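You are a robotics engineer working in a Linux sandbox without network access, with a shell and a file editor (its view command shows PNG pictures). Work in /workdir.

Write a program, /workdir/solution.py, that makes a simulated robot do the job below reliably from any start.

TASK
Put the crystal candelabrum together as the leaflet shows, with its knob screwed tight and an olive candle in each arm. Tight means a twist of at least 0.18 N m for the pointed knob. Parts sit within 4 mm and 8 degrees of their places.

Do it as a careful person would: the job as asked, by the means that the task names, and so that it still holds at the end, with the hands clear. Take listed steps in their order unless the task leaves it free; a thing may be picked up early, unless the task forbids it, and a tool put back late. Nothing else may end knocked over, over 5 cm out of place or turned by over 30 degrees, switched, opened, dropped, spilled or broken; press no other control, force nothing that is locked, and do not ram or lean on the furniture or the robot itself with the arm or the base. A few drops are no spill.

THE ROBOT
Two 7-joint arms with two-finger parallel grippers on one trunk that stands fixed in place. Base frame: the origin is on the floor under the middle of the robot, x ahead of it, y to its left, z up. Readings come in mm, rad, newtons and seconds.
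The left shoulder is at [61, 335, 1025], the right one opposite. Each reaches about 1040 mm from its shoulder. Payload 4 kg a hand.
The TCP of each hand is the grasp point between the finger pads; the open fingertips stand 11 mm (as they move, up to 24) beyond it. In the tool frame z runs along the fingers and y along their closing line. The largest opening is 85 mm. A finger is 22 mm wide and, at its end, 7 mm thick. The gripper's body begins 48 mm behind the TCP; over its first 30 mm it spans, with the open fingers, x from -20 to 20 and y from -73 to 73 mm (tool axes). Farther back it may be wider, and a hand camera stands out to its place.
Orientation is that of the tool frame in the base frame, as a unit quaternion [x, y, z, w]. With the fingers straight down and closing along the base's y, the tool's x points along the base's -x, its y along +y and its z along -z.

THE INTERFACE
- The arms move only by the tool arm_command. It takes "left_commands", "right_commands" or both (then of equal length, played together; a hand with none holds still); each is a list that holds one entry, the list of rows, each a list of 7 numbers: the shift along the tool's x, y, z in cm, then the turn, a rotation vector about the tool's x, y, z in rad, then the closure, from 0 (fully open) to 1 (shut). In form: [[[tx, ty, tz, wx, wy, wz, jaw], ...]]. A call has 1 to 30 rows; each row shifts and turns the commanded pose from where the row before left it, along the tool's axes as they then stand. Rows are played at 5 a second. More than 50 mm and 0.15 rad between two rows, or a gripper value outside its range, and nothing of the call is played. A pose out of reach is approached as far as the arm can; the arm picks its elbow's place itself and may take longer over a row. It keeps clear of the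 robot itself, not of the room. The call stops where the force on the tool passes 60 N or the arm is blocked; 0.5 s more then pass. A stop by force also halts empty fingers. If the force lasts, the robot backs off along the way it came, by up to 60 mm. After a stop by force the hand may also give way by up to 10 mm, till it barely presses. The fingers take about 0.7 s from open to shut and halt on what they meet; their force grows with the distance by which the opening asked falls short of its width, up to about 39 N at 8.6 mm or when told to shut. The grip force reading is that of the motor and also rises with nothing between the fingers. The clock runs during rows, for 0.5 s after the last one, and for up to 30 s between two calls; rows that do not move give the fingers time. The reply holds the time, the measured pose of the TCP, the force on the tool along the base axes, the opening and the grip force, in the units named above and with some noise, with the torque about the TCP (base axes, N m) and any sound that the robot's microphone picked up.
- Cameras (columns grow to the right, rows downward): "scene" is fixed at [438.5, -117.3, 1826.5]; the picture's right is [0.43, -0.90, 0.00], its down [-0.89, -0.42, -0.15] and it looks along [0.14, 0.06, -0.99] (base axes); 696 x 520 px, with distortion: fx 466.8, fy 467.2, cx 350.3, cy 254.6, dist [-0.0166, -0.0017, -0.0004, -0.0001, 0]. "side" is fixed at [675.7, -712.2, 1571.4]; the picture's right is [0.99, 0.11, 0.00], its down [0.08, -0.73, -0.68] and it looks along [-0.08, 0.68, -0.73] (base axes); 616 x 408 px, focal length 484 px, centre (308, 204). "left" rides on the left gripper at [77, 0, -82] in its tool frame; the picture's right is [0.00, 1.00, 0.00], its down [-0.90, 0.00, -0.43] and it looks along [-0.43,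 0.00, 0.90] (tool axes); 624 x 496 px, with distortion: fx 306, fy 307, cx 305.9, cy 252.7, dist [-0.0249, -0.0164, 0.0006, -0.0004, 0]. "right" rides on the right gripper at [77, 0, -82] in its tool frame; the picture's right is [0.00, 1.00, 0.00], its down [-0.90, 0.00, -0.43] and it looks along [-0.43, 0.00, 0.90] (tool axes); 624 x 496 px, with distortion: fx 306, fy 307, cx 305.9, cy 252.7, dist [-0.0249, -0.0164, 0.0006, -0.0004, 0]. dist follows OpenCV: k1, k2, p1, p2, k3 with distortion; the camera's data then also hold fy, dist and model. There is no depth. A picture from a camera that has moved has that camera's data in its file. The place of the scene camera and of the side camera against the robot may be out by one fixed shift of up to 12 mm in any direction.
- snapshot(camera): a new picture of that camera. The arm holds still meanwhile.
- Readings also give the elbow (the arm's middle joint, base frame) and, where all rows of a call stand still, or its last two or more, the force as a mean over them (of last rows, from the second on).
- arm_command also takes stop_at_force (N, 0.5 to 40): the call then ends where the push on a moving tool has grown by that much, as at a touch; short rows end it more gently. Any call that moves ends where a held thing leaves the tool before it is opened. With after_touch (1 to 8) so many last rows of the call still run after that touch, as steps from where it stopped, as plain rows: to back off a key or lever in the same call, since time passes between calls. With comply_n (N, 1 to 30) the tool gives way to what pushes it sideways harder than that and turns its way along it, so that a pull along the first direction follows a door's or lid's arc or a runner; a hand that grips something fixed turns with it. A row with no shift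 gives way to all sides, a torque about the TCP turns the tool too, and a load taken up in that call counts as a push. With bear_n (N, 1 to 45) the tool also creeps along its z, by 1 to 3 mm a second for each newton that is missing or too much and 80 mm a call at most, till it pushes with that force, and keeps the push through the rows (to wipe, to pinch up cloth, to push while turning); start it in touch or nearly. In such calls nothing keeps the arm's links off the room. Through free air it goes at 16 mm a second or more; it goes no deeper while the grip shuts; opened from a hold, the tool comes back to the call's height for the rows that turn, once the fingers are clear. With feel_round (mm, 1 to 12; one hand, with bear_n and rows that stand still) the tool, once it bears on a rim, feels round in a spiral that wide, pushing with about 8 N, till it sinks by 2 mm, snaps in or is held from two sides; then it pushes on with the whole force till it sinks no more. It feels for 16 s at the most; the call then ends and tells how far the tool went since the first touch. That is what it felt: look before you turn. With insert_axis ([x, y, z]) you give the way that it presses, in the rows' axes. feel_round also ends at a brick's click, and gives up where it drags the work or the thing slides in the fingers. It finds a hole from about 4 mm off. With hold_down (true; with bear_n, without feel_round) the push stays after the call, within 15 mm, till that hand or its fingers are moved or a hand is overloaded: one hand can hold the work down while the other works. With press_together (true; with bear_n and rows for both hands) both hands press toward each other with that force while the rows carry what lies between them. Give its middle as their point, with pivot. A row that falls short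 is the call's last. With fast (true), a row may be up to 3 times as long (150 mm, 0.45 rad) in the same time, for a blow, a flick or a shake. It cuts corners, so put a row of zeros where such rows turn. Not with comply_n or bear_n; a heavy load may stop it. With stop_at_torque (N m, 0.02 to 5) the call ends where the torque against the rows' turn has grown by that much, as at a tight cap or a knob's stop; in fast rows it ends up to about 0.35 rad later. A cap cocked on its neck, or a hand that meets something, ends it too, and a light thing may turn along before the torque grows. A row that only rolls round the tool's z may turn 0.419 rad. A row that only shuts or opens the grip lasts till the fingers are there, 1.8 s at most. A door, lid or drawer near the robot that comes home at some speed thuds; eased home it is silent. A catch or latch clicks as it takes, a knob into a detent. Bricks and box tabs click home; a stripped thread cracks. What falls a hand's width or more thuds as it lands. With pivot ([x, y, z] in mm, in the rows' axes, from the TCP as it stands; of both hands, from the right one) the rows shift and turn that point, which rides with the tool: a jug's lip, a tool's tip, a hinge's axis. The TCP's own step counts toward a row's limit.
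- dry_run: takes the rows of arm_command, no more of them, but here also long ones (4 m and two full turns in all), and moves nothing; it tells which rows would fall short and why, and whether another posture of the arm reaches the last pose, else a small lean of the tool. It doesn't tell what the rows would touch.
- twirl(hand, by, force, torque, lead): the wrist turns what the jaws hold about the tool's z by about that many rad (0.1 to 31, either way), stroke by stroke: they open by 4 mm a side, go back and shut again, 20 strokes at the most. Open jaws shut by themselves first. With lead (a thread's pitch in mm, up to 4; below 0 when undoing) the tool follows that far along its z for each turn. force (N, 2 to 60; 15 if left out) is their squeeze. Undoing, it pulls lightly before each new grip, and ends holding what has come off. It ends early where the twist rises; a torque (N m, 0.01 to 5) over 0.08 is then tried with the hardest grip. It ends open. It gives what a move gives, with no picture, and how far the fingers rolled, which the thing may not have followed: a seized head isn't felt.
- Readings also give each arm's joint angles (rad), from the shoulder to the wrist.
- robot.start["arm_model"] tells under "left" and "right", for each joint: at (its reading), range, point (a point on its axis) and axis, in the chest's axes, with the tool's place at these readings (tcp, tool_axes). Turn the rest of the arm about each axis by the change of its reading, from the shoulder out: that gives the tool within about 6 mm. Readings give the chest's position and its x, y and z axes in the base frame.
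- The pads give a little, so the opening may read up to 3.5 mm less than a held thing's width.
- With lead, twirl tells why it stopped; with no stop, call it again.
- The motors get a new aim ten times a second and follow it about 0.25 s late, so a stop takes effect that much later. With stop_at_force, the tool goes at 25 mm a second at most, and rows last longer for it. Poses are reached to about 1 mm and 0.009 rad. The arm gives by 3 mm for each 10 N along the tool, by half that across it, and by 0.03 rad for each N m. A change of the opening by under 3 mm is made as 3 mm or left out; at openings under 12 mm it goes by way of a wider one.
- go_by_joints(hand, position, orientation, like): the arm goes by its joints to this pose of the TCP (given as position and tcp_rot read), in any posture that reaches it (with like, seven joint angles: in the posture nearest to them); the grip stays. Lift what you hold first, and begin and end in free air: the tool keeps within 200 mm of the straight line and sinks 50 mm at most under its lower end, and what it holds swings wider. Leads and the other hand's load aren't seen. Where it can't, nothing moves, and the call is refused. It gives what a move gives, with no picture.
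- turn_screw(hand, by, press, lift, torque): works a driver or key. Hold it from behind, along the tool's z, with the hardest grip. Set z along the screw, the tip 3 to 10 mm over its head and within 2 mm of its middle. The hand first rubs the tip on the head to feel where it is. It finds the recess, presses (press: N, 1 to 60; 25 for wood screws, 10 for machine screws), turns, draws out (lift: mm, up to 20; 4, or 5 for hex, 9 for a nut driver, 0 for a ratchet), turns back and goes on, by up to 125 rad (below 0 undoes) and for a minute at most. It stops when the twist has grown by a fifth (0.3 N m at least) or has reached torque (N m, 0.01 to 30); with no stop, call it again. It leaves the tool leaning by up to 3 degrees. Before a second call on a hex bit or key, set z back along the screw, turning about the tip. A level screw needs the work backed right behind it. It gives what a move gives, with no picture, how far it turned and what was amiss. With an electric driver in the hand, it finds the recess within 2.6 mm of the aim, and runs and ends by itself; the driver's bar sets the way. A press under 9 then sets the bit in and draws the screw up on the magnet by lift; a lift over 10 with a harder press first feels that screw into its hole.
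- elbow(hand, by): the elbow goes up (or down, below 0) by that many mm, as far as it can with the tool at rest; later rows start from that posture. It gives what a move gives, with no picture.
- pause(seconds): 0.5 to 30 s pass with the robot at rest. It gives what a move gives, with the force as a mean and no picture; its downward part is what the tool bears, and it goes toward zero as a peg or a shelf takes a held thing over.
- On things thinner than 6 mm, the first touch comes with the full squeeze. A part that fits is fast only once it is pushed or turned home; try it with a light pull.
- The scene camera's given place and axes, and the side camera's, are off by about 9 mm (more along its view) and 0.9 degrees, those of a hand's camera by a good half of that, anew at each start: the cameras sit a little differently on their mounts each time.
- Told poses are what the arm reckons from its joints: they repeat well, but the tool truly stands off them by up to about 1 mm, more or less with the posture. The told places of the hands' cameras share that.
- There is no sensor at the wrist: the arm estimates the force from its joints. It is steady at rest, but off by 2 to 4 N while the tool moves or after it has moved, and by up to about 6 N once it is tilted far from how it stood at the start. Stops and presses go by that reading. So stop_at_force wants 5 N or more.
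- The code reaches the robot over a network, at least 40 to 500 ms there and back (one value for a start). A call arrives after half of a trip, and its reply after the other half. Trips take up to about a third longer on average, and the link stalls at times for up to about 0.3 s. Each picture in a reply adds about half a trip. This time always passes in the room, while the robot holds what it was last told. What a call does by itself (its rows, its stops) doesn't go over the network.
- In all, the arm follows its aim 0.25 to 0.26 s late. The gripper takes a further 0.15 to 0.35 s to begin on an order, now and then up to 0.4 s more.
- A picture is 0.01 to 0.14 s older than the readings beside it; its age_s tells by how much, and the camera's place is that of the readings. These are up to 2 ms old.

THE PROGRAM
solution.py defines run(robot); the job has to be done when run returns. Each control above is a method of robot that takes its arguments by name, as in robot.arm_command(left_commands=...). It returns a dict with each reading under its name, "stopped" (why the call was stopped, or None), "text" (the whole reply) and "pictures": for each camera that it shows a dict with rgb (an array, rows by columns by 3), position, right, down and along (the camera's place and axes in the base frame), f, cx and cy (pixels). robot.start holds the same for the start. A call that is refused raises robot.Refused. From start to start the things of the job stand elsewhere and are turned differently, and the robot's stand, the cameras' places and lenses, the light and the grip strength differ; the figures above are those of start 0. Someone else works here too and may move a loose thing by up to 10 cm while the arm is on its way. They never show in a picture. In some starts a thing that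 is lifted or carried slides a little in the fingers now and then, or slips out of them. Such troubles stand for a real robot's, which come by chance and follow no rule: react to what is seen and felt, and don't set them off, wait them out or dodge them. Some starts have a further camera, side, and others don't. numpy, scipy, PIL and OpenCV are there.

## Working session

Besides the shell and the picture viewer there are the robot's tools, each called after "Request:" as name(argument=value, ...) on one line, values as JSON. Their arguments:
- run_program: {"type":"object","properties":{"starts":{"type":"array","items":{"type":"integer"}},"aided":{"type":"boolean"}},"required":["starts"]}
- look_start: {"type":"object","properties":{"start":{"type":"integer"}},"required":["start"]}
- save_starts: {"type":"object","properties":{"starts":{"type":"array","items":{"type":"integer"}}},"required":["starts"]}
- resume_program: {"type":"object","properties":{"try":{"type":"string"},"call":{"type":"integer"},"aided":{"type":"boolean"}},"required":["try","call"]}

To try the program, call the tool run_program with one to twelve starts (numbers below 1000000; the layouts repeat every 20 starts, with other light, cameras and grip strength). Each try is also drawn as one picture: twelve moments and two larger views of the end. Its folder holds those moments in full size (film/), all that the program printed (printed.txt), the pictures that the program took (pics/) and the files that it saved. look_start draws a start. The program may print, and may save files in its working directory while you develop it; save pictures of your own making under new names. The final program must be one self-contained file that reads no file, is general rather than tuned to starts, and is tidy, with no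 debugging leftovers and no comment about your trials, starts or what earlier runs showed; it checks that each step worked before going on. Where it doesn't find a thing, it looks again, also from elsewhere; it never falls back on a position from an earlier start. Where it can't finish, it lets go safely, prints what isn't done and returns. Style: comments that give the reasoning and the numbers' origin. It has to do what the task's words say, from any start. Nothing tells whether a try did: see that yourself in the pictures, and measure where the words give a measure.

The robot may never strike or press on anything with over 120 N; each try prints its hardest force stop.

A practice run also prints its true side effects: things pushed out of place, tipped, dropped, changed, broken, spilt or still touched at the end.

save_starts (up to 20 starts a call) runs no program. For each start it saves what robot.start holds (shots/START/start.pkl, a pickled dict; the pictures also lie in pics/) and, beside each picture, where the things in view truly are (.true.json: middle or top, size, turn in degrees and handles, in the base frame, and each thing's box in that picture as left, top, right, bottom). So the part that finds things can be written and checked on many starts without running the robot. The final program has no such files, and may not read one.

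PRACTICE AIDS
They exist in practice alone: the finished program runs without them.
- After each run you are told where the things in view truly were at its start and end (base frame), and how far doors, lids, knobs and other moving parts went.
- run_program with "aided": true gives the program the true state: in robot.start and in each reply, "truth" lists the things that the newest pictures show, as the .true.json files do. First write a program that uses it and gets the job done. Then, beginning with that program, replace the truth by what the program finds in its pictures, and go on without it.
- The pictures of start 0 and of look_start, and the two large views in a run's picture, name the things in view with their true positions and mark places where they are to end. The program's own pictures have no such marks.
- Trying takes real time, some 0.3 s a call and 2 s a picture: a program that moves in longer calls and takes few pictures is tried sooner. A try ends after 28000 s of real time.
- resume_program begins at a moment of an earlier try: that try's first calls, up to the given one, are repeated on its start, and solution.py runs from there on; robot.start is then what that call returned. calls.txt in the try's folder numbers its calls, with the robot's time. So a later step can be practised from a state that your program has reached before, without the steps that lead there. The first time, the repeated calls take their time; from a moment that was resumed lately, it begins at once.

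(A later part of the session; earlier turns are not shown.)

Request:
run_program(starts=[115,116,117,118,119,120,121,122,123])

```text
start 115: the program ran to its end; ended at 811 s after 362 calls; force stops 0; side effects: none; picture: runs/032_start115/film.png
truly, at the start (base frame, mm): large crystal bead middle [670.0, 125.0, 771.0], turned -90.0 degrees; small crystal bead middle [660.0, -135.0, 763.0], turned -90.0 degrees; slotted hub middle [575.0, 125.0, 756.0], turned -90.0 degrees; candle arm middle [751.0, 266.0, 781.0], turned -90.0 degrees; candle arm middle [689.0, 266.0, 781.0], turned -90.0 degrees; candle arm middle [627.0, 266.0, 781.0], turned -90.0 degrees; candle arm middle [565.0, 266.0, 781.0], turned -90.0 degrees; crystal drip ring middle [710.0, -220.0, 750.0], turned -90.0 degrees; crystal drip ring middle [710.0, -315.0, 750.0], turned -90.0 degrees; crystal drip ring middle [792.0, -220.0, 750.0], turned -90.0 degrees; crystal drip ring middle [792.0, -315.0, 750.0], turned -90.0 degrees; olive candle middle [560.0, -230.0, 807.0], turned -90.0 degrees; olive candle middle [560.0, -310.0, 807.0], turned -90.0 degrees; olive candle middle [625.0, -230.0, 807.0], turned -90.0 degrees; olive candle middle [625.0, -310.0, 807.0], turned -90.0 degrees; pointed knob middle [575.0, -135.0, 763.0], turned -90.0 degrees
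truly, at the end (base frame, mm): large crystal bead middle [606.0, -10.0, 807.0], turned -90.0 degrees; small crystal bead middle [606.0, -10.0, 873.0], turned -93.0 degrees; slotted hub middle [606.0, -10.0, 844.0], turned -90.0 degrees; candle arm middle [545.0, -11.0, 869.0], turned -180.0 degrees; candle arm middle [606.0, -71.0, 869.0], turned -90.0 degrees; candle arm middle [605.0, 50.0, 869.0], turned 90.0 degrees; candle arm middle [666.0, -10.0, 869.0], turned 0.0 degrees; crystal drip ring middle [605.0, 79.0, 884.0], turned -90.0 degrees; crystal drip ring middle [694.0, -10.0, 884.0], turned -120.0 degrees; crystal drip ring middle [607.0, -99.0, 884.0], turned -92.0 degrees; crystal drip ring middle [517.0, -10.0, 884.0], turned -90.0 degrees; olive candle middle [697.0, -10.0, 945.0], turned -76.0 degrees; olive candle middle [605.0, 81.0, 945.0], turned -89.0 degrees; olive candle middle [606.0, -102.0, 945.0], turned -90.0 degrees; olive candle middle [514.0, -10.0, 945.0], turned -90.0 degrees; pointed knob middle [605.0, -10.0, 909.0], turned -122.0 degrees
done: the candelabrum is together

start 116: the program ran to its end; ended at 879 s after 435 calls; force stops 0; side effects: none; picture: runs/032_start116/film.png
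truly, at the start (base frame, mm): large crystal bead middle [670.0, 125.0, 771.0], turned -90.0 degrees; small crystal bead middle [660.0, -135.0, 763.0], turned -90.0 degrees; slotted hub middle [575.0, 125.0, 756.0], turned -90.0 degrees; candle arm middle [751.0, 266.0, 781.0], turned -90.0 degrees; candle arm middle [689.0, 266.0, 781.0], turned -90.0 degrees; candle arm middle [627.0, 266.0, 781.0], turned -90.0 degrees; candle arm middle [565.0, 266.0, 781.0], turned -90.0 degrees; crystal drip ring middle [710.0, -220.0, 750.0], turned -90.0 degrees; crystal drip ring middle [710.0, -315.0, 750.0], turned -90.0 degrees; crystal drip ring middle [792.0, -220.0, 750.0], turned -90.0 degrees; crystal drip ring middle [792.0, -315.0, 750.0], turned -90.0 degrees; olive candle middle [560.0, -230.0, 807.0], turned -90.0 degrees; olive candle middle [560.0, -310.0, 807.0], turned -90.0 degrees; olive candle middle [625.0, -230.0, 807.0], turned -90.0 degrees; olive candle middle [625.0, -310.0, 807.0], turned -90.0 degrees; pointed knob middle [575.0, -135.0, 763.0], turned -90.0 degrees
truly, at the end (base frame, mm): large crystal bead middle [606.0, -10.0, 807.0], turned -91.0 degrees; small crystal bead middle [605.0, -10.0, 873.0], turned -89.0 degrees; slotted hub middle [605.0, -10.0, 844.0], turned -90.0 degrees; candle arm middle [545.0, -10.0, 869.0], turned 180.0 degrees; candle arm middle [605.0, 51.0, 869.0], turned 90.0 degrees; candle arm middle [606.0, -71.0, 869.0], turned -90.0 degrees; candle arm middle [666.0, -10.0, 869.0], turned 0.0 degrees; crystal drip ring middle [606.0, 80.0, 884.0], turned -88.0 degrees; crystal drip ring middle [695.0, -10.0, 884.0], turned -115.0 degrees; crystal drip ring middle [606.0, -99.0, 884.0], turned -90.0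 degrees; crystal drip ring middle [517.0, -9.0, 884.0], turned -92.0 degrees; olive candle middle [514.0, -9.0, 945.0], turned -90.0 degrees; olive candle middle [697.0, -10.0, 945.0], turned -91.0 degrees; olive candle middle [606.0, -101.0, 945.0], turned -93.0 degrees; olive candle middle [606.0, 82.0, 945.0], turned -90.0 degrees; pointed knob middle [605.0, -10.0, 909.0], turned -95.0 degrees
knob: the knob is not where it was
arm: stopped in row 5 (left hand): the held thing left the tool; the commanded pose is now the measured one
done: the candelabrum is together

start 117: the program ran to its end; ended at 1086 s after 407 calls; force stops 0; side effects: none; picture: runs/032_start117/film.png
truly, at the start (base frame, mm): large crystal bead middle [670.0, 125.0, 771.0], turned -90.0 degrees; small crystal bead middle [660.0, -135.0, 763.0], turned -90.0 degrees; slotted hub middle [575.0, 125.0, 756.0], turned -90.0 degrees; candle arm middle [751.0, 266.0, 781.0], turned -90.0 degrees; candle arm middle [689.0, 266.0, 781.0], turned -90.0 degrees; candle arm middle [627.0, 266.0, 781.0], turned -90.0 degrees; candle arm middle [565.0, 266.0, 781.0], turned -90.0 degrees; crystal drip ring middle [710.0, -220.0, 750.0], turned -90.0 degrees; crystal drip ring middle [710.0, -315.0, 750.0], turned -90.0 degrees; crystal drip ring middle [792.0, -220.0, 750.0], turned -90.0 degrees; crystal drip ring middle [792.0, -315.0, 750.0], turned -90.0 degrees; olive candle middle [560.0, -230.0, 807.0], turned -90.0 degrees; olive candle middle [560.0, -310.0, 807.0], turned -90.0 degrees; olive candle middle [625.0, -230.0, 807.0], turned -90.0 degrees; olive candle middle [625.0, -310.0, 807.0], turned -90.0 degrees; pointed knob middle [575.0, -135.0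, 763.0], turned -90.0 degrees
truly, at the end (base frame, mm): large crystal bead middle [604.0, -10.0, 807.0], turned -45.0 degrees; small crystal bead middle [606.0, -10.0, 873.0], turned -89.0 degrees; slotted hub middle [605.0, -10.0, 844.0], turned -90.0 degrees; candle arm middle [545.0, -10.0, 869.0], turned 179.0 degrees; candle arm middle [605.0, -71.0, 869.0], turned -90.0 degrees; candle arm middle [606.0, 50.0, 869.0], turned 90.0 degrees; candle arm middle [666.0, -11.0, 869.0], turned 0.0 degrees; crystal drip ring middle [606.0, 79.0, 884.0], turned -90.0 degrees; crystal drip ring middle [695.0, -10.0, 884.0], turned -120.0 degrees; crystal drip ring middle [517.0, -9.0, 884.0], turned -91.0 degrees; crystal drip ring middle [604.0, -99.0, 884.0], turned -91.0 degrees; olive candle middle [607.0, 81.0, 945.0], turned -90.0 degrees; olive candle middle [697.0, -11.0, 945.0], turned -91.0 degrees; olive candle middle [514.0, -9.0, 945.0], turned -91.0 degrees; olive candle middle [605.0, -101.0, 945.0], turned -90.0 degrees; pointed knob middle [605.0, -10.0, 909.0], turned -130.0 degrees
large bead: stopped in row 5 (left hand): the held thing left the tool; the commanded pose is now the measured one
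done: the candelabrum is together

start 118: the program ran to its end; ended at 931 s after 378 calls; force stops 0; side effects: none; picture: runs/032_start118/film.png
truly, at the start (base frame, mm): large crystal bead middle [670.0, 125.0, 771.0], turned -90.0 degrees; small crystal bead middle [660.0, -135.0, 763.0], turned -90.0 degrees; slotted hub middle [575.0, 125.0, 756.0], turned -90.0 degrees; candle arm middle [751.0, 266.0, 781.0], turned -90.0 degrees; candle arm middle [689.0, 266.0, 781.0], turned -90.0 degrees; candle arm middle [627.0, 266.0, 781.0], turned -90.0 degrees; candle arm middle [565.0, 266.0, 781.0], turned -90.0 degrees; crystal drip ring middle [710.0, -220.0, 750.0], turned -90.0 degrees; crystal drip ring middle [710.0, -315.0, 750.0], turned -90.0 degrees; crystal drip ring middle [792.0, -220.0, 750.0], turned -90.0 degrees; crystal drip ring middle [792.0, -315.0, 750.0], turned -90.0 degrees; olive candle middle [560.0, -230.0, 807.0], turned -90.0 degrees; olive candle middle [560.0, -310.0, 807.0], turned -90.0 degrees; olive candle middle [625.0, -230.0, 807.0], turned -90.0 degrees; olive candle middle [625.0, -310.0, 807.0], turned -90.0 degrees; pointed knob middle [575.0, -135.0, 763.0], turned -90.0 degrees
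truly, at the end (base frame, mm): large crystal bead middle [606.0, -10.0, 807.0], turned -90.0 degrees; small crystal bead middle [605.0, -10.0, 873.0], turned -94.0 degrees; slotted hub middle [606.0, -10.0, 844.0], turned -90.0 degrees; candle arm middle [606.0, -71.0, 869.0], turned -90.0 degrees; candle arm middle [606.0, 50.0, 869.0], turned 90.0 degrees; candle arm middle [545.0, -10.0, 869.0], turned 180.0 degrees; candle arm middle [666.0, -11.0, 869.0], turned 0.0 degrees; crystal drip ring middle [607.0, 79.0, 884.0], turned -90.0 degrees; crystal drip ring middle [695.0, -11.0, 884.0], turned -121.0 degrees; crystal drip ring middle [517.0, -10.0, 884.0], turned -91.0 degrees; crystal drip ring middle [606.0, -100.0, 884.0], turned -90.0 degrees; olive candle middle [607.0, 81.0, 945.0], turned -75.0 degrees; olive candle middle [606.0, -102.0, 945.0], turned -91.0 degrees; olive candle middle [697.0, -11.0, 945.0], turned -77.0 degrees; olive candle middle [514.0, -9.0, 945.0], turned -90.0 degrees; pointed knob middle [605.0, -10.0, 909.0], turned -112.0 degrees
done: the candelabrum is together

start 119: the program ran to its end; ended at 850 s after 372 calls; force stops 0; side effects: none; picture: runs/032_start119/film.png
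truly, at the start (base frame, mm): large crystal bead middle [670.0, 125.0, 771.0], turned -90.0 degrees; small crystal bead middle [660.0, -135.0, 763.0], turned -90.0 degrees; slotted hub middle [575.0, 125.0, 756.0], turned -90.0 degrees; candle arm middle [751.0, 266.0, 781.0], turned -90.0 degrees; candle arm middle [689.0, 266.0, 781.0], turned -90.0 degrees; candle arm middle [627.0, 266.0, 781.0], turned -90.0 degrees; candle arm middle [565.0, 266.0, 781.0], turned -90.0 degrees; crystal drip ring middle [710.0, -220.0, 750.0], turned -90.0 degrees; crystal drip ring middle [710.0, -315.0, 750.0], turned -90.0 degrees; crystal drip ring middle [792.0, -220.0, 750.0], turned -90.0 degrees; crystal drip ring middle [792.0, -315.0, 750.0], turned -90.0 degrees; olive candle middle [560.0, -230.0, 807.0], turned -90.0 degrees; olive candle middle [560.0, -310.0, 807.0], turned -90.0 degrees; olive candle middle [625.0, -230.0, 807.0], turned -90.0 degrees; olive candle middle [625.0, -310.0, 807.0], turned -90.0 degrees; pointed knob middle [575.0, -135.0, 763.0], turned -90.0 degrees
truly, at the end (base frame, mm): large crystal bead middle [604.0, -9.0, 807.0], turned -90.0 degrees; small crystal bead middle [606.0, -9.0, 873.0], turned -90.0 degrees; slotted hub middle [606.0, -10.0, 844.0], turned -90.0 degrees; candle arm middle [545.0, -9.0, 869.0], turned 180.0 degrees; candle arm middle [606.0, 51.0, 869.0], turned 90.0 degrees; candle arm middle [606.0, -70.0, 869.0], turned -90.0 degrees; candle arm middle [666.0, -9.0, 869.0], turned 0.0 degrees; crystal drip ring middle [606.0, 79.0, 884.0], turned -90.0 degrees; crystal drip ring middle [695.0, -10.0, 884.0], turned -119.0 degrees; crystal drip ring middle [606.0, -98.0, 884.0], turned -90.0 degrees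; crystal drip ring middle [517.0, -9.0, 884.0], turned -90.0 degrees; olive candle middle [605.0, -101.0, 945.0], turned -90.0 degrees; olive candle middle [606.0, 82.0, 945.0], turned -89.0 degrees; olive candle middle [697.0, -9.0, 945.0], turned -76.0 degrees; olive candle middle [514.0, -8.0, 945.0], turned -91.0 degrees; pointed knob middle [605.0, -10.0, 909.0], turned -121.0 degrees
done: the candelabrum is together

start 120: the program ran to its end; ended at 986 s after 398 calls; force stops 0; side effects: none; picture: runs/032_start120/film.png
truly, at the start (base frame, mm): large crystal bead middle [670.0, 125.0, 771.0], turned -90.0 degrees; small crystal bead middle [660.0, -135.0, 763.0], turned -90.0 degrees; slotted hub middle [575.0, 125.0, 756.0], turned -90.0 degrees; candle arm middle [751.0, 266.0, 781.0], turned -90.0 degrees; candle arm middle [689.0, 266.0, 781.0], turned -90.0 degrees; candle arm middle [627.0, 266.0, 781.0], turned -90.0 degrees; candle arm middle [565.0, 266.0, 781.0], turned -90.0 degrees; crystal drip ring middle [710.0, -220.0, 750.0], turned -90.0 degrees; crystal drip ring middle [710.0, -315.0, 750.0], turned -90.0 degrees; crystal drip ring middle [792.0, -220.0, 750.0], turned -90.0 degrees; crystal drip ring middle [792.0, -315.0, 750.0], turned -90.0 degrees; olive candle middle [560.0, -230.0, 807.0], turned -90.0 degrees; olive candle middle [560.0, -310.0, 807.0], turned -90.0 degrees; olive candle middle [625.0, -230.0, 807.0], turned -90.0 degrees; olive candle middle [625.0, -310.0, 807.0], turned -90.0 degrees; pointed knob middle [575.0, -135.0, 763.0], turned -90.0 degrees
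truly, at the end (base frame, mm): large crystal bead middle [606.0, -10.0, 807.0], turned -90.0 degrees; small crystal bead middle [605.0, -9.0, 873.0], turned -90.0 degrees; slotted hub middle [606.0, -11.0, 844.0], turned -90.0 degrees; candle arm middle [605.0, -71.0, 869.0], turned -90.0 degrees; candle arm middle [606.0, 50.0, 869.0], turned 90.0 degrees; candle arm middle [545.0, -10.0, 869.0], turned 179.0 degrees; candle arm middle [666.0, -11.0, 869.0], turned 0.0 degrees; crystal drip ring middle [607.0, 79.0, 884.0], turned -90.0 degrees; crystal drip ring middle [695.0, -11.0, 884.0], turned -120.0 degrees; crystal drip ring middle [517.0, -9.0, 884.0], turned -89.0 degrees; crystal drip ring middle [605.0, -99.0, 884.0], turned -91.0 degrees; olive candle middle [514.0, -9.0, 945.0], turned -90.0 degrees; olive candle middle [697.0, -11.0, 945.0], turned -93.0 degrees; olive candle middle [605.0, -102.0, 945.0], turned -93.0 degrees; olive candle middle [606.0, 81.0, 945.0], turned -93.0 degrees; pointed knob middle [605.0, -10.0, 909.0], turned -59.0 degrees
knob: the knob is not where it was
done: the candelabrum is together

start 121: the program ran to its end; ended at 749 s after 366 calls; force stops 0; side effects: none; picture: runs/032_start121/film.png
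truly, at the start (base frame, mm): large crystal bead middle [670.0, 125.0, 771.0], turned -90.0 degrees; small crystal bead middle [660.0, -135.0, 763.0], turned -90.0 degrees; slotted hub middle [575.0, 125.0, 756.0], turned -90.0 degrees; candle arm middle [751.0, 266.0, 781.0], turned -90.0 degrees; candle arm middle [689.0, 266.0, 781.0], turned -90.0 degrees; candle arm middle [627.0, 266.0, 781.0], turned -90.0 degrees; candle arm middle [565.0, 266.0, 781.0], turned -90.0 degrees; crystal drip ring middle [710.0, -220.0, 750.0], turned -90.0 degrees; crystal drip ring middle [710.0, -315.0, 750.0], turned -90.0 degrees; crystal drip ring middle [792.0, -220.0, 750.0], turned -90.0 degrees; crystal drip ring middle [792.0, -315.0, 750.0], turned -90.0 degrees; olive candle middle [560.0, -230.0, 807.0], turned -90.0 degrees; olive candle middle [560.0, -310.0, 807.0], turned -90.0 degrees; olive candle middle [625.0, -230.0, 807.0], turned -90.0 degrees; olive candle middle [625.0, -310.0, 807.0], turned -90.0 degrees; pointed knob middle [575.0, -135.0, 763.0], turned -90.0 degrees
truly, at the end (base frame, mm): large crystal bead middle [605.0, -10.0, 807.0], turned -90.0 degrees; small crystal bead middle [606.0, -10.0, 873.0], turned -89.0 degrees; slotted hub middle [606.0, -10.0, 844.0], turned -90.0 degrees; candle arm middle [605.0, -71.0, 869.0], turned -90.0 degrees; candle arm middle [606.0, 50.0, 869.0], turned 90.0 degrees; candle arm middle [545.0, -10.0, 869.0], turned 179.0 degrees; candle arm middle [666.0, -11.0, 869.0], turned 0.0 degrees; crystal drip ring middle [607.0, 79.0, 884.0], turned -95.0 degrees; crystal drip ring middle [695.0, -11.0, 884.0], turned -120.0 degrees; crystal drip ring middle [606.0, -99.0, 884.0], turned -89.0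 degrees; crystal drip ring middle [517.0, -9.0, 884.0], turned -91.0 degrees; olive candle middle [606.0, 81.0, 945.0], turned -90.0 degrees; olive candle middle [697.0, -11.0, 945.0], turned -90.0 degrees; olive candle middle [605.0, -101.0, 945.0], turned -91.0 degrees; olive candle middle [514.0, -9.0, 945.0], turned -90.0 degrees; pointed knob middle [605.0, -10.0, 909.0], turned -120.0 degrees
done: the candelabrum is together

start 122: the program ran to its end; ended at 868 s after 403 calls; force stops 0; side effects: none; picture: runs/032_start122/film.png
truly, at the start (base frame, mm): large crystal bead middle [670.0, 125.0, 771.0], turned -90.0 degrees; small crystal bead middle [660.0, -135.0, 763.0], turned -90.0 degrees; slotted hub middle [575.0, 125.0, 756.0], turned -90.0 degrees; candle arm middle [751.0, 266.0, 781.0], turned -90.0 degrees; candle arm middle [689.0, 266.0, 781.0], turned -90.0 degrees; candle arm middle [627.0, 266.0, 781.0], turned -90.0 degrees; candle arm middle [565.0, 266.0, 781.0], turned -90.0 degrees; crystal drip ring middle [710.0, -220.0, 750.0], turned -90.0 degrees; crystal drip ring middle [710.0, -315.0, 750.0], turned -90.0 degrees; crystal drip ring middle [792.0, -220.0, 750.0], turned -90.0 degrees; crystal drip ring middle [792.0, -315.0, 750.0], turned -90.0 degrees; olive candle middle [560.0, -230.0, 807.0], turned -90.0 degrees; olive candle middle [560.0, -310.0, 807.0], turned -90.0 degrees; olive candle middle [625.0, -230.0, 807.0], turned -90.0 degrees; olive candle middle [625.0, -310.0, 807.0], turned -90.0 degrees; pointed knob middle [575.0, -135.0, 763.0], turned -90.0 degrees
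truly, at the end (base frame, mm): large crystal bead middle [605.0, -11.0, 807.0], turned -89.0 degrees; small crystal bead middle [606.0, -10.0, 873.0], turned -88.0 degrees; slotted hub middle [605.0, -10.0, 844.0], turned -180.0 degrees; candle arm middle [544.0, -10.0, 871.0], turned -180.0 degrees; candle arm middle [605.0, 51.0, 869.0], turned 90.0 degrees; candle arm middle [605.0, -71.0, 869.0], turned -90.0 degrees; candle arm middle [666.0, -10.0, 869.0], turned 0.0 degrees; crystal drip ring middle [605.0, 79.0, 884.0], turned -87.0 degrees; crystal drip ring middle [694.0, -10.0, 884.0], turned -121.0 degrees; crystal drip ring middle [605.0, -98.0, 884.0], turned -29.0 degrees; crystal drip ring middle [516.0, -8.0, 885.0], turned -50.0 degrees; olive candle middle [605.0, 81.0, 945.0], turned -88.0 degrees; olive candle middle [696.0, -10.0, 945.0], turned -105.0 degrees; olive candle middle [605.0, -101.0, 945.0], turned -89.0 degrees; olive candle middle [513.0, -8.0, 947.0], turned -88.0 degrees; pointed knob middle [605.0, -10.0, 909.0], turned -110.0 degrees
hub: the hub is not where it was
done: the candelabrum is together

start 123: the program ran to its end; ended at 808 s after 369 calls; force stops 0; side effects: none; picture: runs/032_start123/film.png
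truly, at the start (base frame, mm): large crystal bead middle [670.0, 125.0, 771.0], turned -90.0 degrees; small crystal bead middle [660.0, -135.0, 763.0], turned -90.0 degrees; slotted hub middle [575.0, 125.0, 756.0], turned -90.0 degrees; candle arm middle [751.0, 266.0, 781.0], turned -90.0 degrees; candle arm middle [689.0, 266.0, 781.0], turned -90.0 degrees; candle arm middle [627.0, 266.0, 781.0], turned -90.0 degrees; candle arm middle [565.0, 266.0, 781.0], turned -90.0 degrees; crystal drip ring middle [710.0, -220.0, 750.0], turned -90.0 degrees; crystal drip ring middle [710.0, -315.0, 750.0], turned -90.0 degrees; crystal drip ring middle [792.0, -220.0, 750.0], turned -90.0 degrees; crystal drip ring middle [792.0, -315.0, 750.0], turned -90.0 degrees; olive candle middle [560.0, -230.0, 807.0], turned -90.0 degrees; olive candle middle [560.0, -310.0, 807.0], turned -90.0 degrees; olive candle middle [625.0, -230.0, 807.0], turned -90.0 degrees; olive candle middle [625.0, -310.0, 807.0], turned -90.0 degrees; pointed knob middle [575.0, -135.0, 763.0], turned -90.0 degrees
truly, at the end (base frame, mm): large crystal bead middle [606.0, -10.0, 807.0], turned -90.0 degrees; small crystal bead middle [606.0, -10.0, 873.0], turned -89.0 degrees; slotted hub middle [606.0, -10.0, 844.0], turned -90.0 degrees; candle arm middle [545.0, -10.0, 869.0], turned -180.0 degrees; candle arm middle [606.0, -71.0, 869.0], turned -90.0 degrees; candle arm middle [606.0, 51.0, 869.0], turned 90.0 degrees; candle arm middle [666.0, -10.0, 869.0], turned 0.0 degrees; crystal drip ring middle [695.0, -10.0, 884.0], turned -91.0 degrees; crystal drip ring middle [606.0, 79.0, 884.0], turned -89.0 degrees; crystal drip ring middle [516.0, -10.0, 884.0], turned -86.0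 degrees; crystal drip ring middle [606.0, -99.0, 884.0], turned -90.0 degrees; olive candle middle [607.0, -101.0, 945.0], turned -91.0 degrees; olive candle middle [697.0, -10.0, 945.0], turned -90.0 degrees; olive candle middle [515.0, -10.0, 945.0], turned -90.0 degrees; olive candle middle [606.0, 82.0, 945.0], turned -90.0 degrees; pointed knob middle [605.0, -10.0, 909.0], turned -152.0 degrees
done: the candelabrum is together
```

View /workdir/runs/032_start122/film.png

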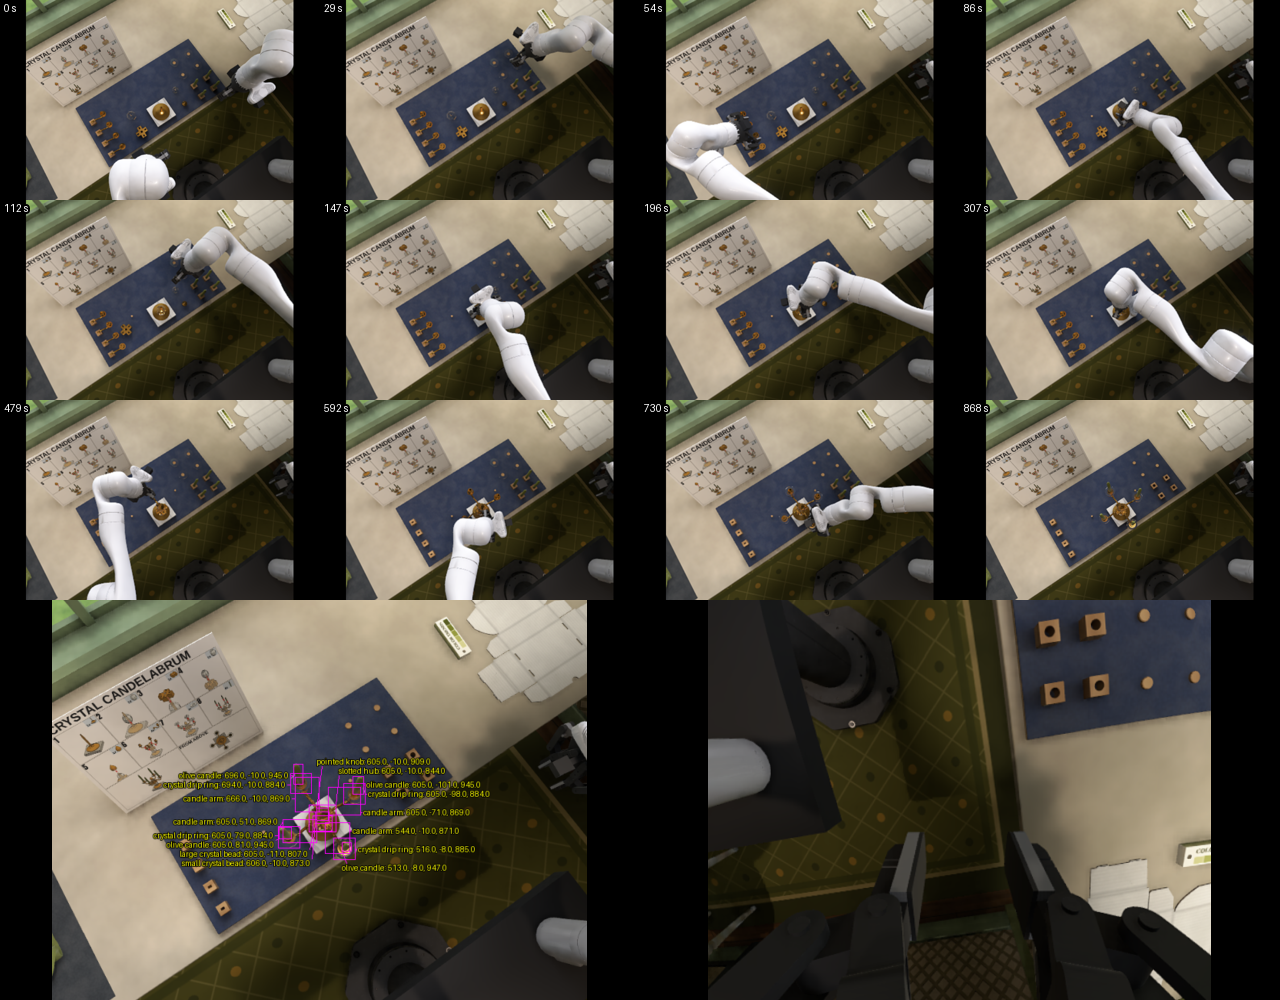

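```bash
cd /workdir; for s in 116 117 120 122; do echo "== $s"; cat runs/032_start$s/printed.txt; done; ls runs/032_start122 runs/032_start122/film; echo; grep -n -i -E "twirl" runs/032_start1*/calls.txt | cut -c1-330; echo; grep -n -i -E "thud|sound|crack|left the tool" runs/032_start1*/calls.txt | cut -c1-260
```

```text
== 116
knob: the knob is not where it was
arm: stopped in row 5 (left hand): the held thing left the tool; the commanded pose is now the measured one
done: the candelabrum is together
== 117
large bead: stopped in row 5 (left hand): the held thing left the tool; the commanded pose is now the measured one
done: the candelabrum is together
== 120
knob: the knob is not where it was
done: the candelabrum is together
== 122
hub: the hub is not where it was
done: the candelabrum is together
runs/032_start122:
calls.txt
film
film.png
pics
printed.txt
solution.py

runs/032_start122/film:
00_0s.png
01_29s.png
02_54s.png
03_86s.png
04_112s.png
05_147s.png
06_196s.png
07_307s.png
08_479s.png
09_592s.png
10_730s.png
11_868s.png

runs/032_start115/calls.txt:116:116 265.8 s twirl
runs/032_start115/calls.txt:117:117 325.9 s twirl
runs/032_start115/calls.txt:118:118 389.8 s twirl
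runs/032_start115/calls.txt:119:119 402.1 s twirl
runs/032_start116/calls.txt:146:146 294.7 s twirl
runs/032_start116/calls.txt:147:147 353.9 s twirl
runs/032_start116/calls.txt:148:148 417.5 s twirl
runs/032_start116/calls.txt:149:149 429.4 s twirl
runs/032_start117/calls.txt:149:149 369.6 s twirl
runs/032_start117/calls.txt:150:150 443.1 s twirl
runs/032_start117/calls.txt:151:151 493.1 s twirl
runs/032_start117/calls.txt:152:152 536.0 s twirl
runs/032_start117/calls.txt:153:153 581.0 s twirl
runs/032_start117/calls.txt:154:154 593.4 s twirl
runs/032_start118/calls.txt:110:110 258.8 s twirl
runs/032_start118/calls.txt:111:111 331.4 s twirl
runs/032_start118/calls.txt:112:112 389.8 s twirl
runs/032_start118/calls.txt:113:113 421.9 s twirl
runs/032_start118/calls.txt:114:114 461.2 s twirl
runs/032_start118/calls.txt:115:115 484.6 s twirl
runs/032_start118/calls.txt:116:116 497.7 s twirl
runs/032_start119/calls.txt:113:113 272.8 s twirl
runs/032_start119/calls.txt:114:114 332.4 s twirl
runs/032_start119/calls.txt:115:115 396.8 s twirl
runs/032_start119/calls.txt:116:116 409.3 s twirl
runs/032_start120/calls.txt:143:143 351.7 s twirl
runs/032_start120/calls.txt:144:144 411.8 s twirl
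runs/032_start120/calls.txt:145:145 476.1 s twirl
runs/032_start120/calls.txt:146:146 488.7 s twirl
runs/032_start121/calls.txt:111:111 238.9 s twirl
runs/032_start121/calls.txt:112:112 298.0 s twirl
runs/032_start121/calls.txt:113:113 362.0 s twirl
runs/032_start121/calls.txt:114:114 373.4 s twirl
runs/032_start122/calls.txt:139:139 307.4 s twirl
runs/032_start122/calls.txt:140:140 379.7 s twirl
runs/032_start122/calls.txt:141:141 430.1 s twirl
runs/032_start122/calls.txt:142:142 442.0 s twirl
runs/032_start123/calls.txt:110:110 260.1 s twirl
runs/032_start123/calls.txt:111:111 319.7 s twirl
runs/032_start123/calls.txt:112:112 382.7 s twirl
runs/032_start123/calls.txt:113:113 395.1 s twirl
```

View /workdir/runs/032_start116/film.png

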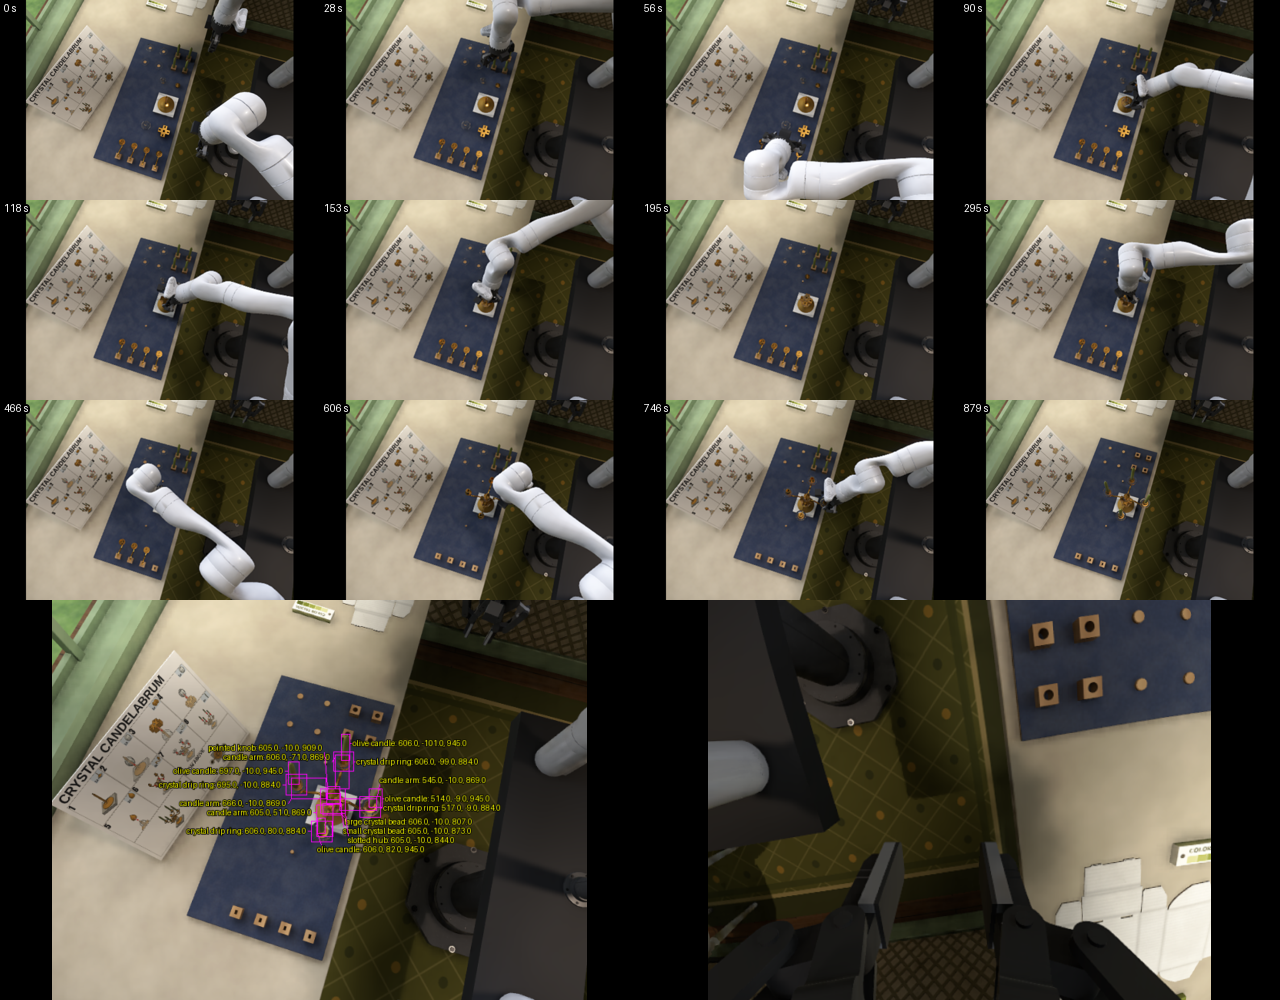

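View /workdir/runs/032_start117/film.png

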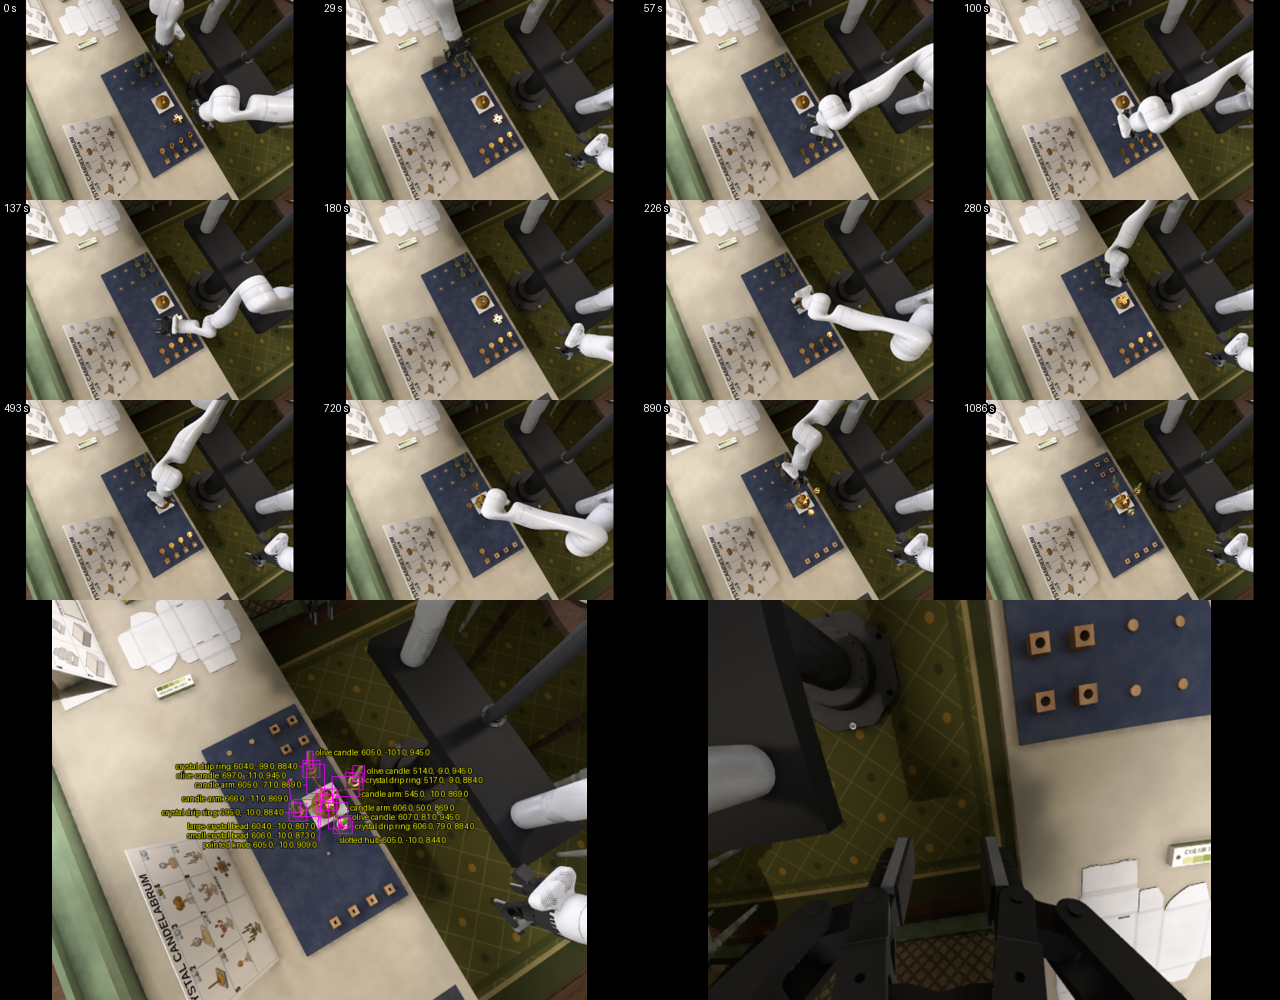

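```bash
cd /workdir; sed -n 1,40p solution.py; echo ...; grep -n -E "twirl|TIGHT" solution.py; echo; awk '/def screw/,/^    def [a-z_]+\(self.*\):$/ {print NR": "$0}' solution.py | head -5; grep -n -E "open\(|pickle|imwrite|imread|np\.save|np\.load|truth|import " solution.py; echo; for s in 106 107 108 109 110 111 112 113 114; do echo "== $s"; cat runs/031_start$s/printed.txt; done
```

```text
"""Puts the crystal candelabrum together in the leaflet's order: large bead, hub, small bead and knob onto the base's
stem, then four arms into the hub, a ring onto each arm, and a candle into each cup.

Only the hands' cameras are used. They are first calibrated on the base. Each part is then found on the mat by its
colour and its edges, seen again just before it is taken, seen together with its place just before it goes in, lowered
by touch, and checked in a last picture. After any mishap the hand lays down what it holds, the whole mat is searched
anew, and the step is repeated."""
import heapq
import itertools
from copy import copy
from dataclasses import dataclass, replace
from functools import cache, cached_property

import cv2
import numpy as np
from scipy import ndimage
from scipy.spatial import ConvexHull
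from scipy.spatial.transform import Rotation

UP = np.array([0.0, 0.0, 1.0])


# ---------------------------------------------------------------- poses (4 x 4, mm and degrees)

def pose(xyz=(0, 0, 0), yaw=0.0, pitch=0.0, roll=0.0):
    T = np.eye(4)
    T[:3, :3] = Rotation.from_euler("ZYX", [yaw, pitch, roll], degrees=True).as_matrix()
    T[:3, 3] = xyz
    return T


def step(d):
    """The small motion d: a shift d[:3] and a rotation vector d[3:]."""
    T = np.eye(4)
    T[:3, :3] = cv2.Rodrigues(np.radians(np.asarray(d[3:6], float)))[0]
    T[:3, 3] = d[:3]
    return T


def inverse(T):
...
1733:            reply = self.robot.twirl(hand=hand.side, by=31, force=20, torque=0.3 if call < 5 else 0.22, lead=1.0)

8:import heapq
9:import itertools
10:from copy import copy
11:from dataclasses import dataclass, replace
12:from functools import cache, cached_property
14:import cv2
15:import numpy as np
16:from scipy import ndimage
17:from scipy.spatial import ConvexHull
18:from scipy.spatial.transform import Rotation
1042:    def is_open(self, points):
1555:            if self.hand.strain(at) < 1 and relief.is_open(apply(at, self.load)) and not relief.crowding(at, self.grip):
1654:            if at[0, 2] < 0.1 and relief.is_open(apply(at, kind.shape.points)):  # the hand will lean toward its top

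== 106
knob: stopped in row 5 (right hand): the held thing left the tool; the commanded pose is now the measured one
ring: stopped in row 5 (right hand): the held thing left the tool; the commanded pose is now the measured one
done: the candelabrum is together
== 107
done: the candelabrum is together
== 108
done: the candelabrum is together
== 109
ring: stopped in row 6 (right hand): the held thing left the tool; the commanded pose is now the measured one
done: the candelabrum is together
== 110
done: the candelabrum is together
== 111
arm: stopped in row 5 (left hand): the held thing left the tool; the commanded pose is now the measured one
done: the candelabrum is together
== 112
hub: stopped in row 5 (left hand): the held thing left the tool; the commanded pose is now the measured one
done: the candelabrum is together
== 113
done: the candelabrum is together
== 114
done: the candelabrum is together
```

```bash
cd /workdir; sed -n 1700,1794p solution.py; cmp solution.py runs/032_start123/solution.py && echo "same as the one tried"
```

```text
                return carry.put_aside()
            except Mishap as mishap:
                print("while laying it down:", mishap)
        if hand.asked_gap == 0:
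            hand.set_gap(min(hand.gap + 25, FULL_GAP))
        hand.play(hand.between(hand.at, shifted(hand.at, 60 * UP), 15))

    def shows(self, views, thing):
        """Whether the pictures show this part within 3 mm of where it belongs."""
        kind, behind = thing.kind, self.bench.solids(thing)
        turn = kind.period / 2 if kind in (KNOB, RING) else 0
        at, score = locate(views, kind.shape, thing.at, 3, turn, [1, 1, 0, 0, 0, 1], behind)
        return score > 0.45 * kind.sharpness and np.linalg.norm(at[:3, 3] - thing.at[:3, 3]) < 3.5

    def is_filled(self, slot):
        """After a survey: a part that is nowhere else may have been let go in its place, or have dropped into it."""
        part, views = slot.part, self.bench.views
        return self.bench.missing(slot.kind) and (slot.turn is not None
                                                  or self.shows(closest(views, part.middle, 4), part))

    def tighten(self, knob):
        """Screws the knob down till it turns no further under a twist well over the 0.18 N m asked for.

        It is taken anew, from straight over the stem: a grip that pushes sideways rocks the base along the mat."""
        bench, hand, grip = self.bench, self.bench.busy, KNOB.grip
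        knob.at[:2, 3], hand.asked_gap = bench.base[:2, 3], grip.opening
        grasps = [knob.at @ grasp_of(knob.at, grip, yaw, 0, bench.level) for yaw in grip.flats]
        grasp = min(grasps, key=lambda T: abs(hand.angles(T)[0] - hand.mid_yaw(T)))
        bench.travel(hand, shifted(grasp, 50 * UP))
        if hand.push(hand.between(hand.at, grasp, 5) + [grasp], 15) and hand.at[2, 3] > grasp[2, 3] + 3:
            raise Mishap("the fingers met something on their way to the knob")
        for call in range(10):
            # The thread takes three calls. If there is still no end after five, the pads may be slipping at 0.3 N m.
            reply = self.robot.twirl(hand=hand.side, by=31, force=20, torque=0.3 if call < 5 else 0.22, lead=1.0)
            if "torque asked" in (hand.read(reply) or "") and abs(reply["fingers rolled"]) < 0.3:
                break
        else:
            raise Mishap("the knob does not get tight")
        hand.set_gap(grip.opening)
        hand.move(shifted(hand.at, 50 * UP), stride=20)
        knob.at = bench.base @ pose((0, 0, 146))  # down on the small bead
        if not self.shows([hand.look()], knob):
            raise Mishap("the knob does not show in its place")

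    def fill(self, slot):
        """Puts a part into the slot, and returns it."""
        for attempt in range(10):
            try:
                if attempt:
                    self.bench.survey()
                if not (attempt and self.is_filled(slot)):
                    self.bring(slot)
                part = slot.part
                if slot.kind is KNOB:
                    self.tighten(part)
                self.bench.placed.append(part)
                return part
            except (Mishap, self.robot.Refused) as mishap:
                print(f"{slot.kind.name}: {mishap}")
                self.rescue()
        raise Mishap(f"gave up on the {slot.kind.name}")

    def fill_all(self, slots):
        """Fills like slots. The one farthest out comes first, while there is most choice of parts and most room."""
        parts = np.mean([t.middle for t in self.bench.loose if t.kind is slots[0].kind] or [np.zeros(3)], axis=0)
        slots = sorted(slots, key=lambda s: 2 * s.seat[0, 3] + np.linalg.norm(s.seat[:3, 3] - parts), reverse=True)
        return [self.fill(slot) for slot in slots]

    def build(self):
        bench = self.bench
        bench.explore()
        base = bench.add_guide(BASE, bench.base, play=0)
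        # The heights follow from the dome's top and the parts' lengths; the knob first sits 6 mm higher, on its thread.
        stack = {kind: self.fill(Slot(kind, base, pose((0, 0, height))))
                 for kind, height in ((LARGE_BEAD, 36), (HUB, 88), (SMALL_BEAD, 110), (KNOB, 152))}
        hub = bench.add_guide(HUB.shape, stack[HUB].at, play=1.5, twist=4)
        arms = self.fill_all([Slot(ARM, hub, pose(yaw=yaw) @ pose((SLOT_RADIUS, 0, 22 - ARM.travel)))
                              for yaw in (0, 90, 180, 270)])
        cups = [bench.add_guide(CUP, arm.at @ pose((CUP_RADIUS, 0, 0)), play=4.5) for arm in arms]
        self.fill_all([Slot(RING, cup, pose((0, 0, FLANGE))) for cup in cups])
        self.fill_all([Slot(CANDLE, cup, pose((0, 0, CUP_FLOOR))) for cup in cups])


def run(robot):
    job = Job(robot)
    try:
        job.build()
        print("done: the candelabrum is together")
    except (Mishap, robot.Refused) as mishap:
        left = {kind.name: kind.count - sum(t.kind is kind for t in job.bench.placed) for kind in KINDS}
        print(f"stopped: {mishap}; not in place:", ", ".join(f"{n} {name}" for name, n in left.items() if n))
    try:
        job.bench.use(None)
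    except (Mishap, robot.Refused) as mishap:
        print("while parking the hands:", mishap)
same as the one tried
```

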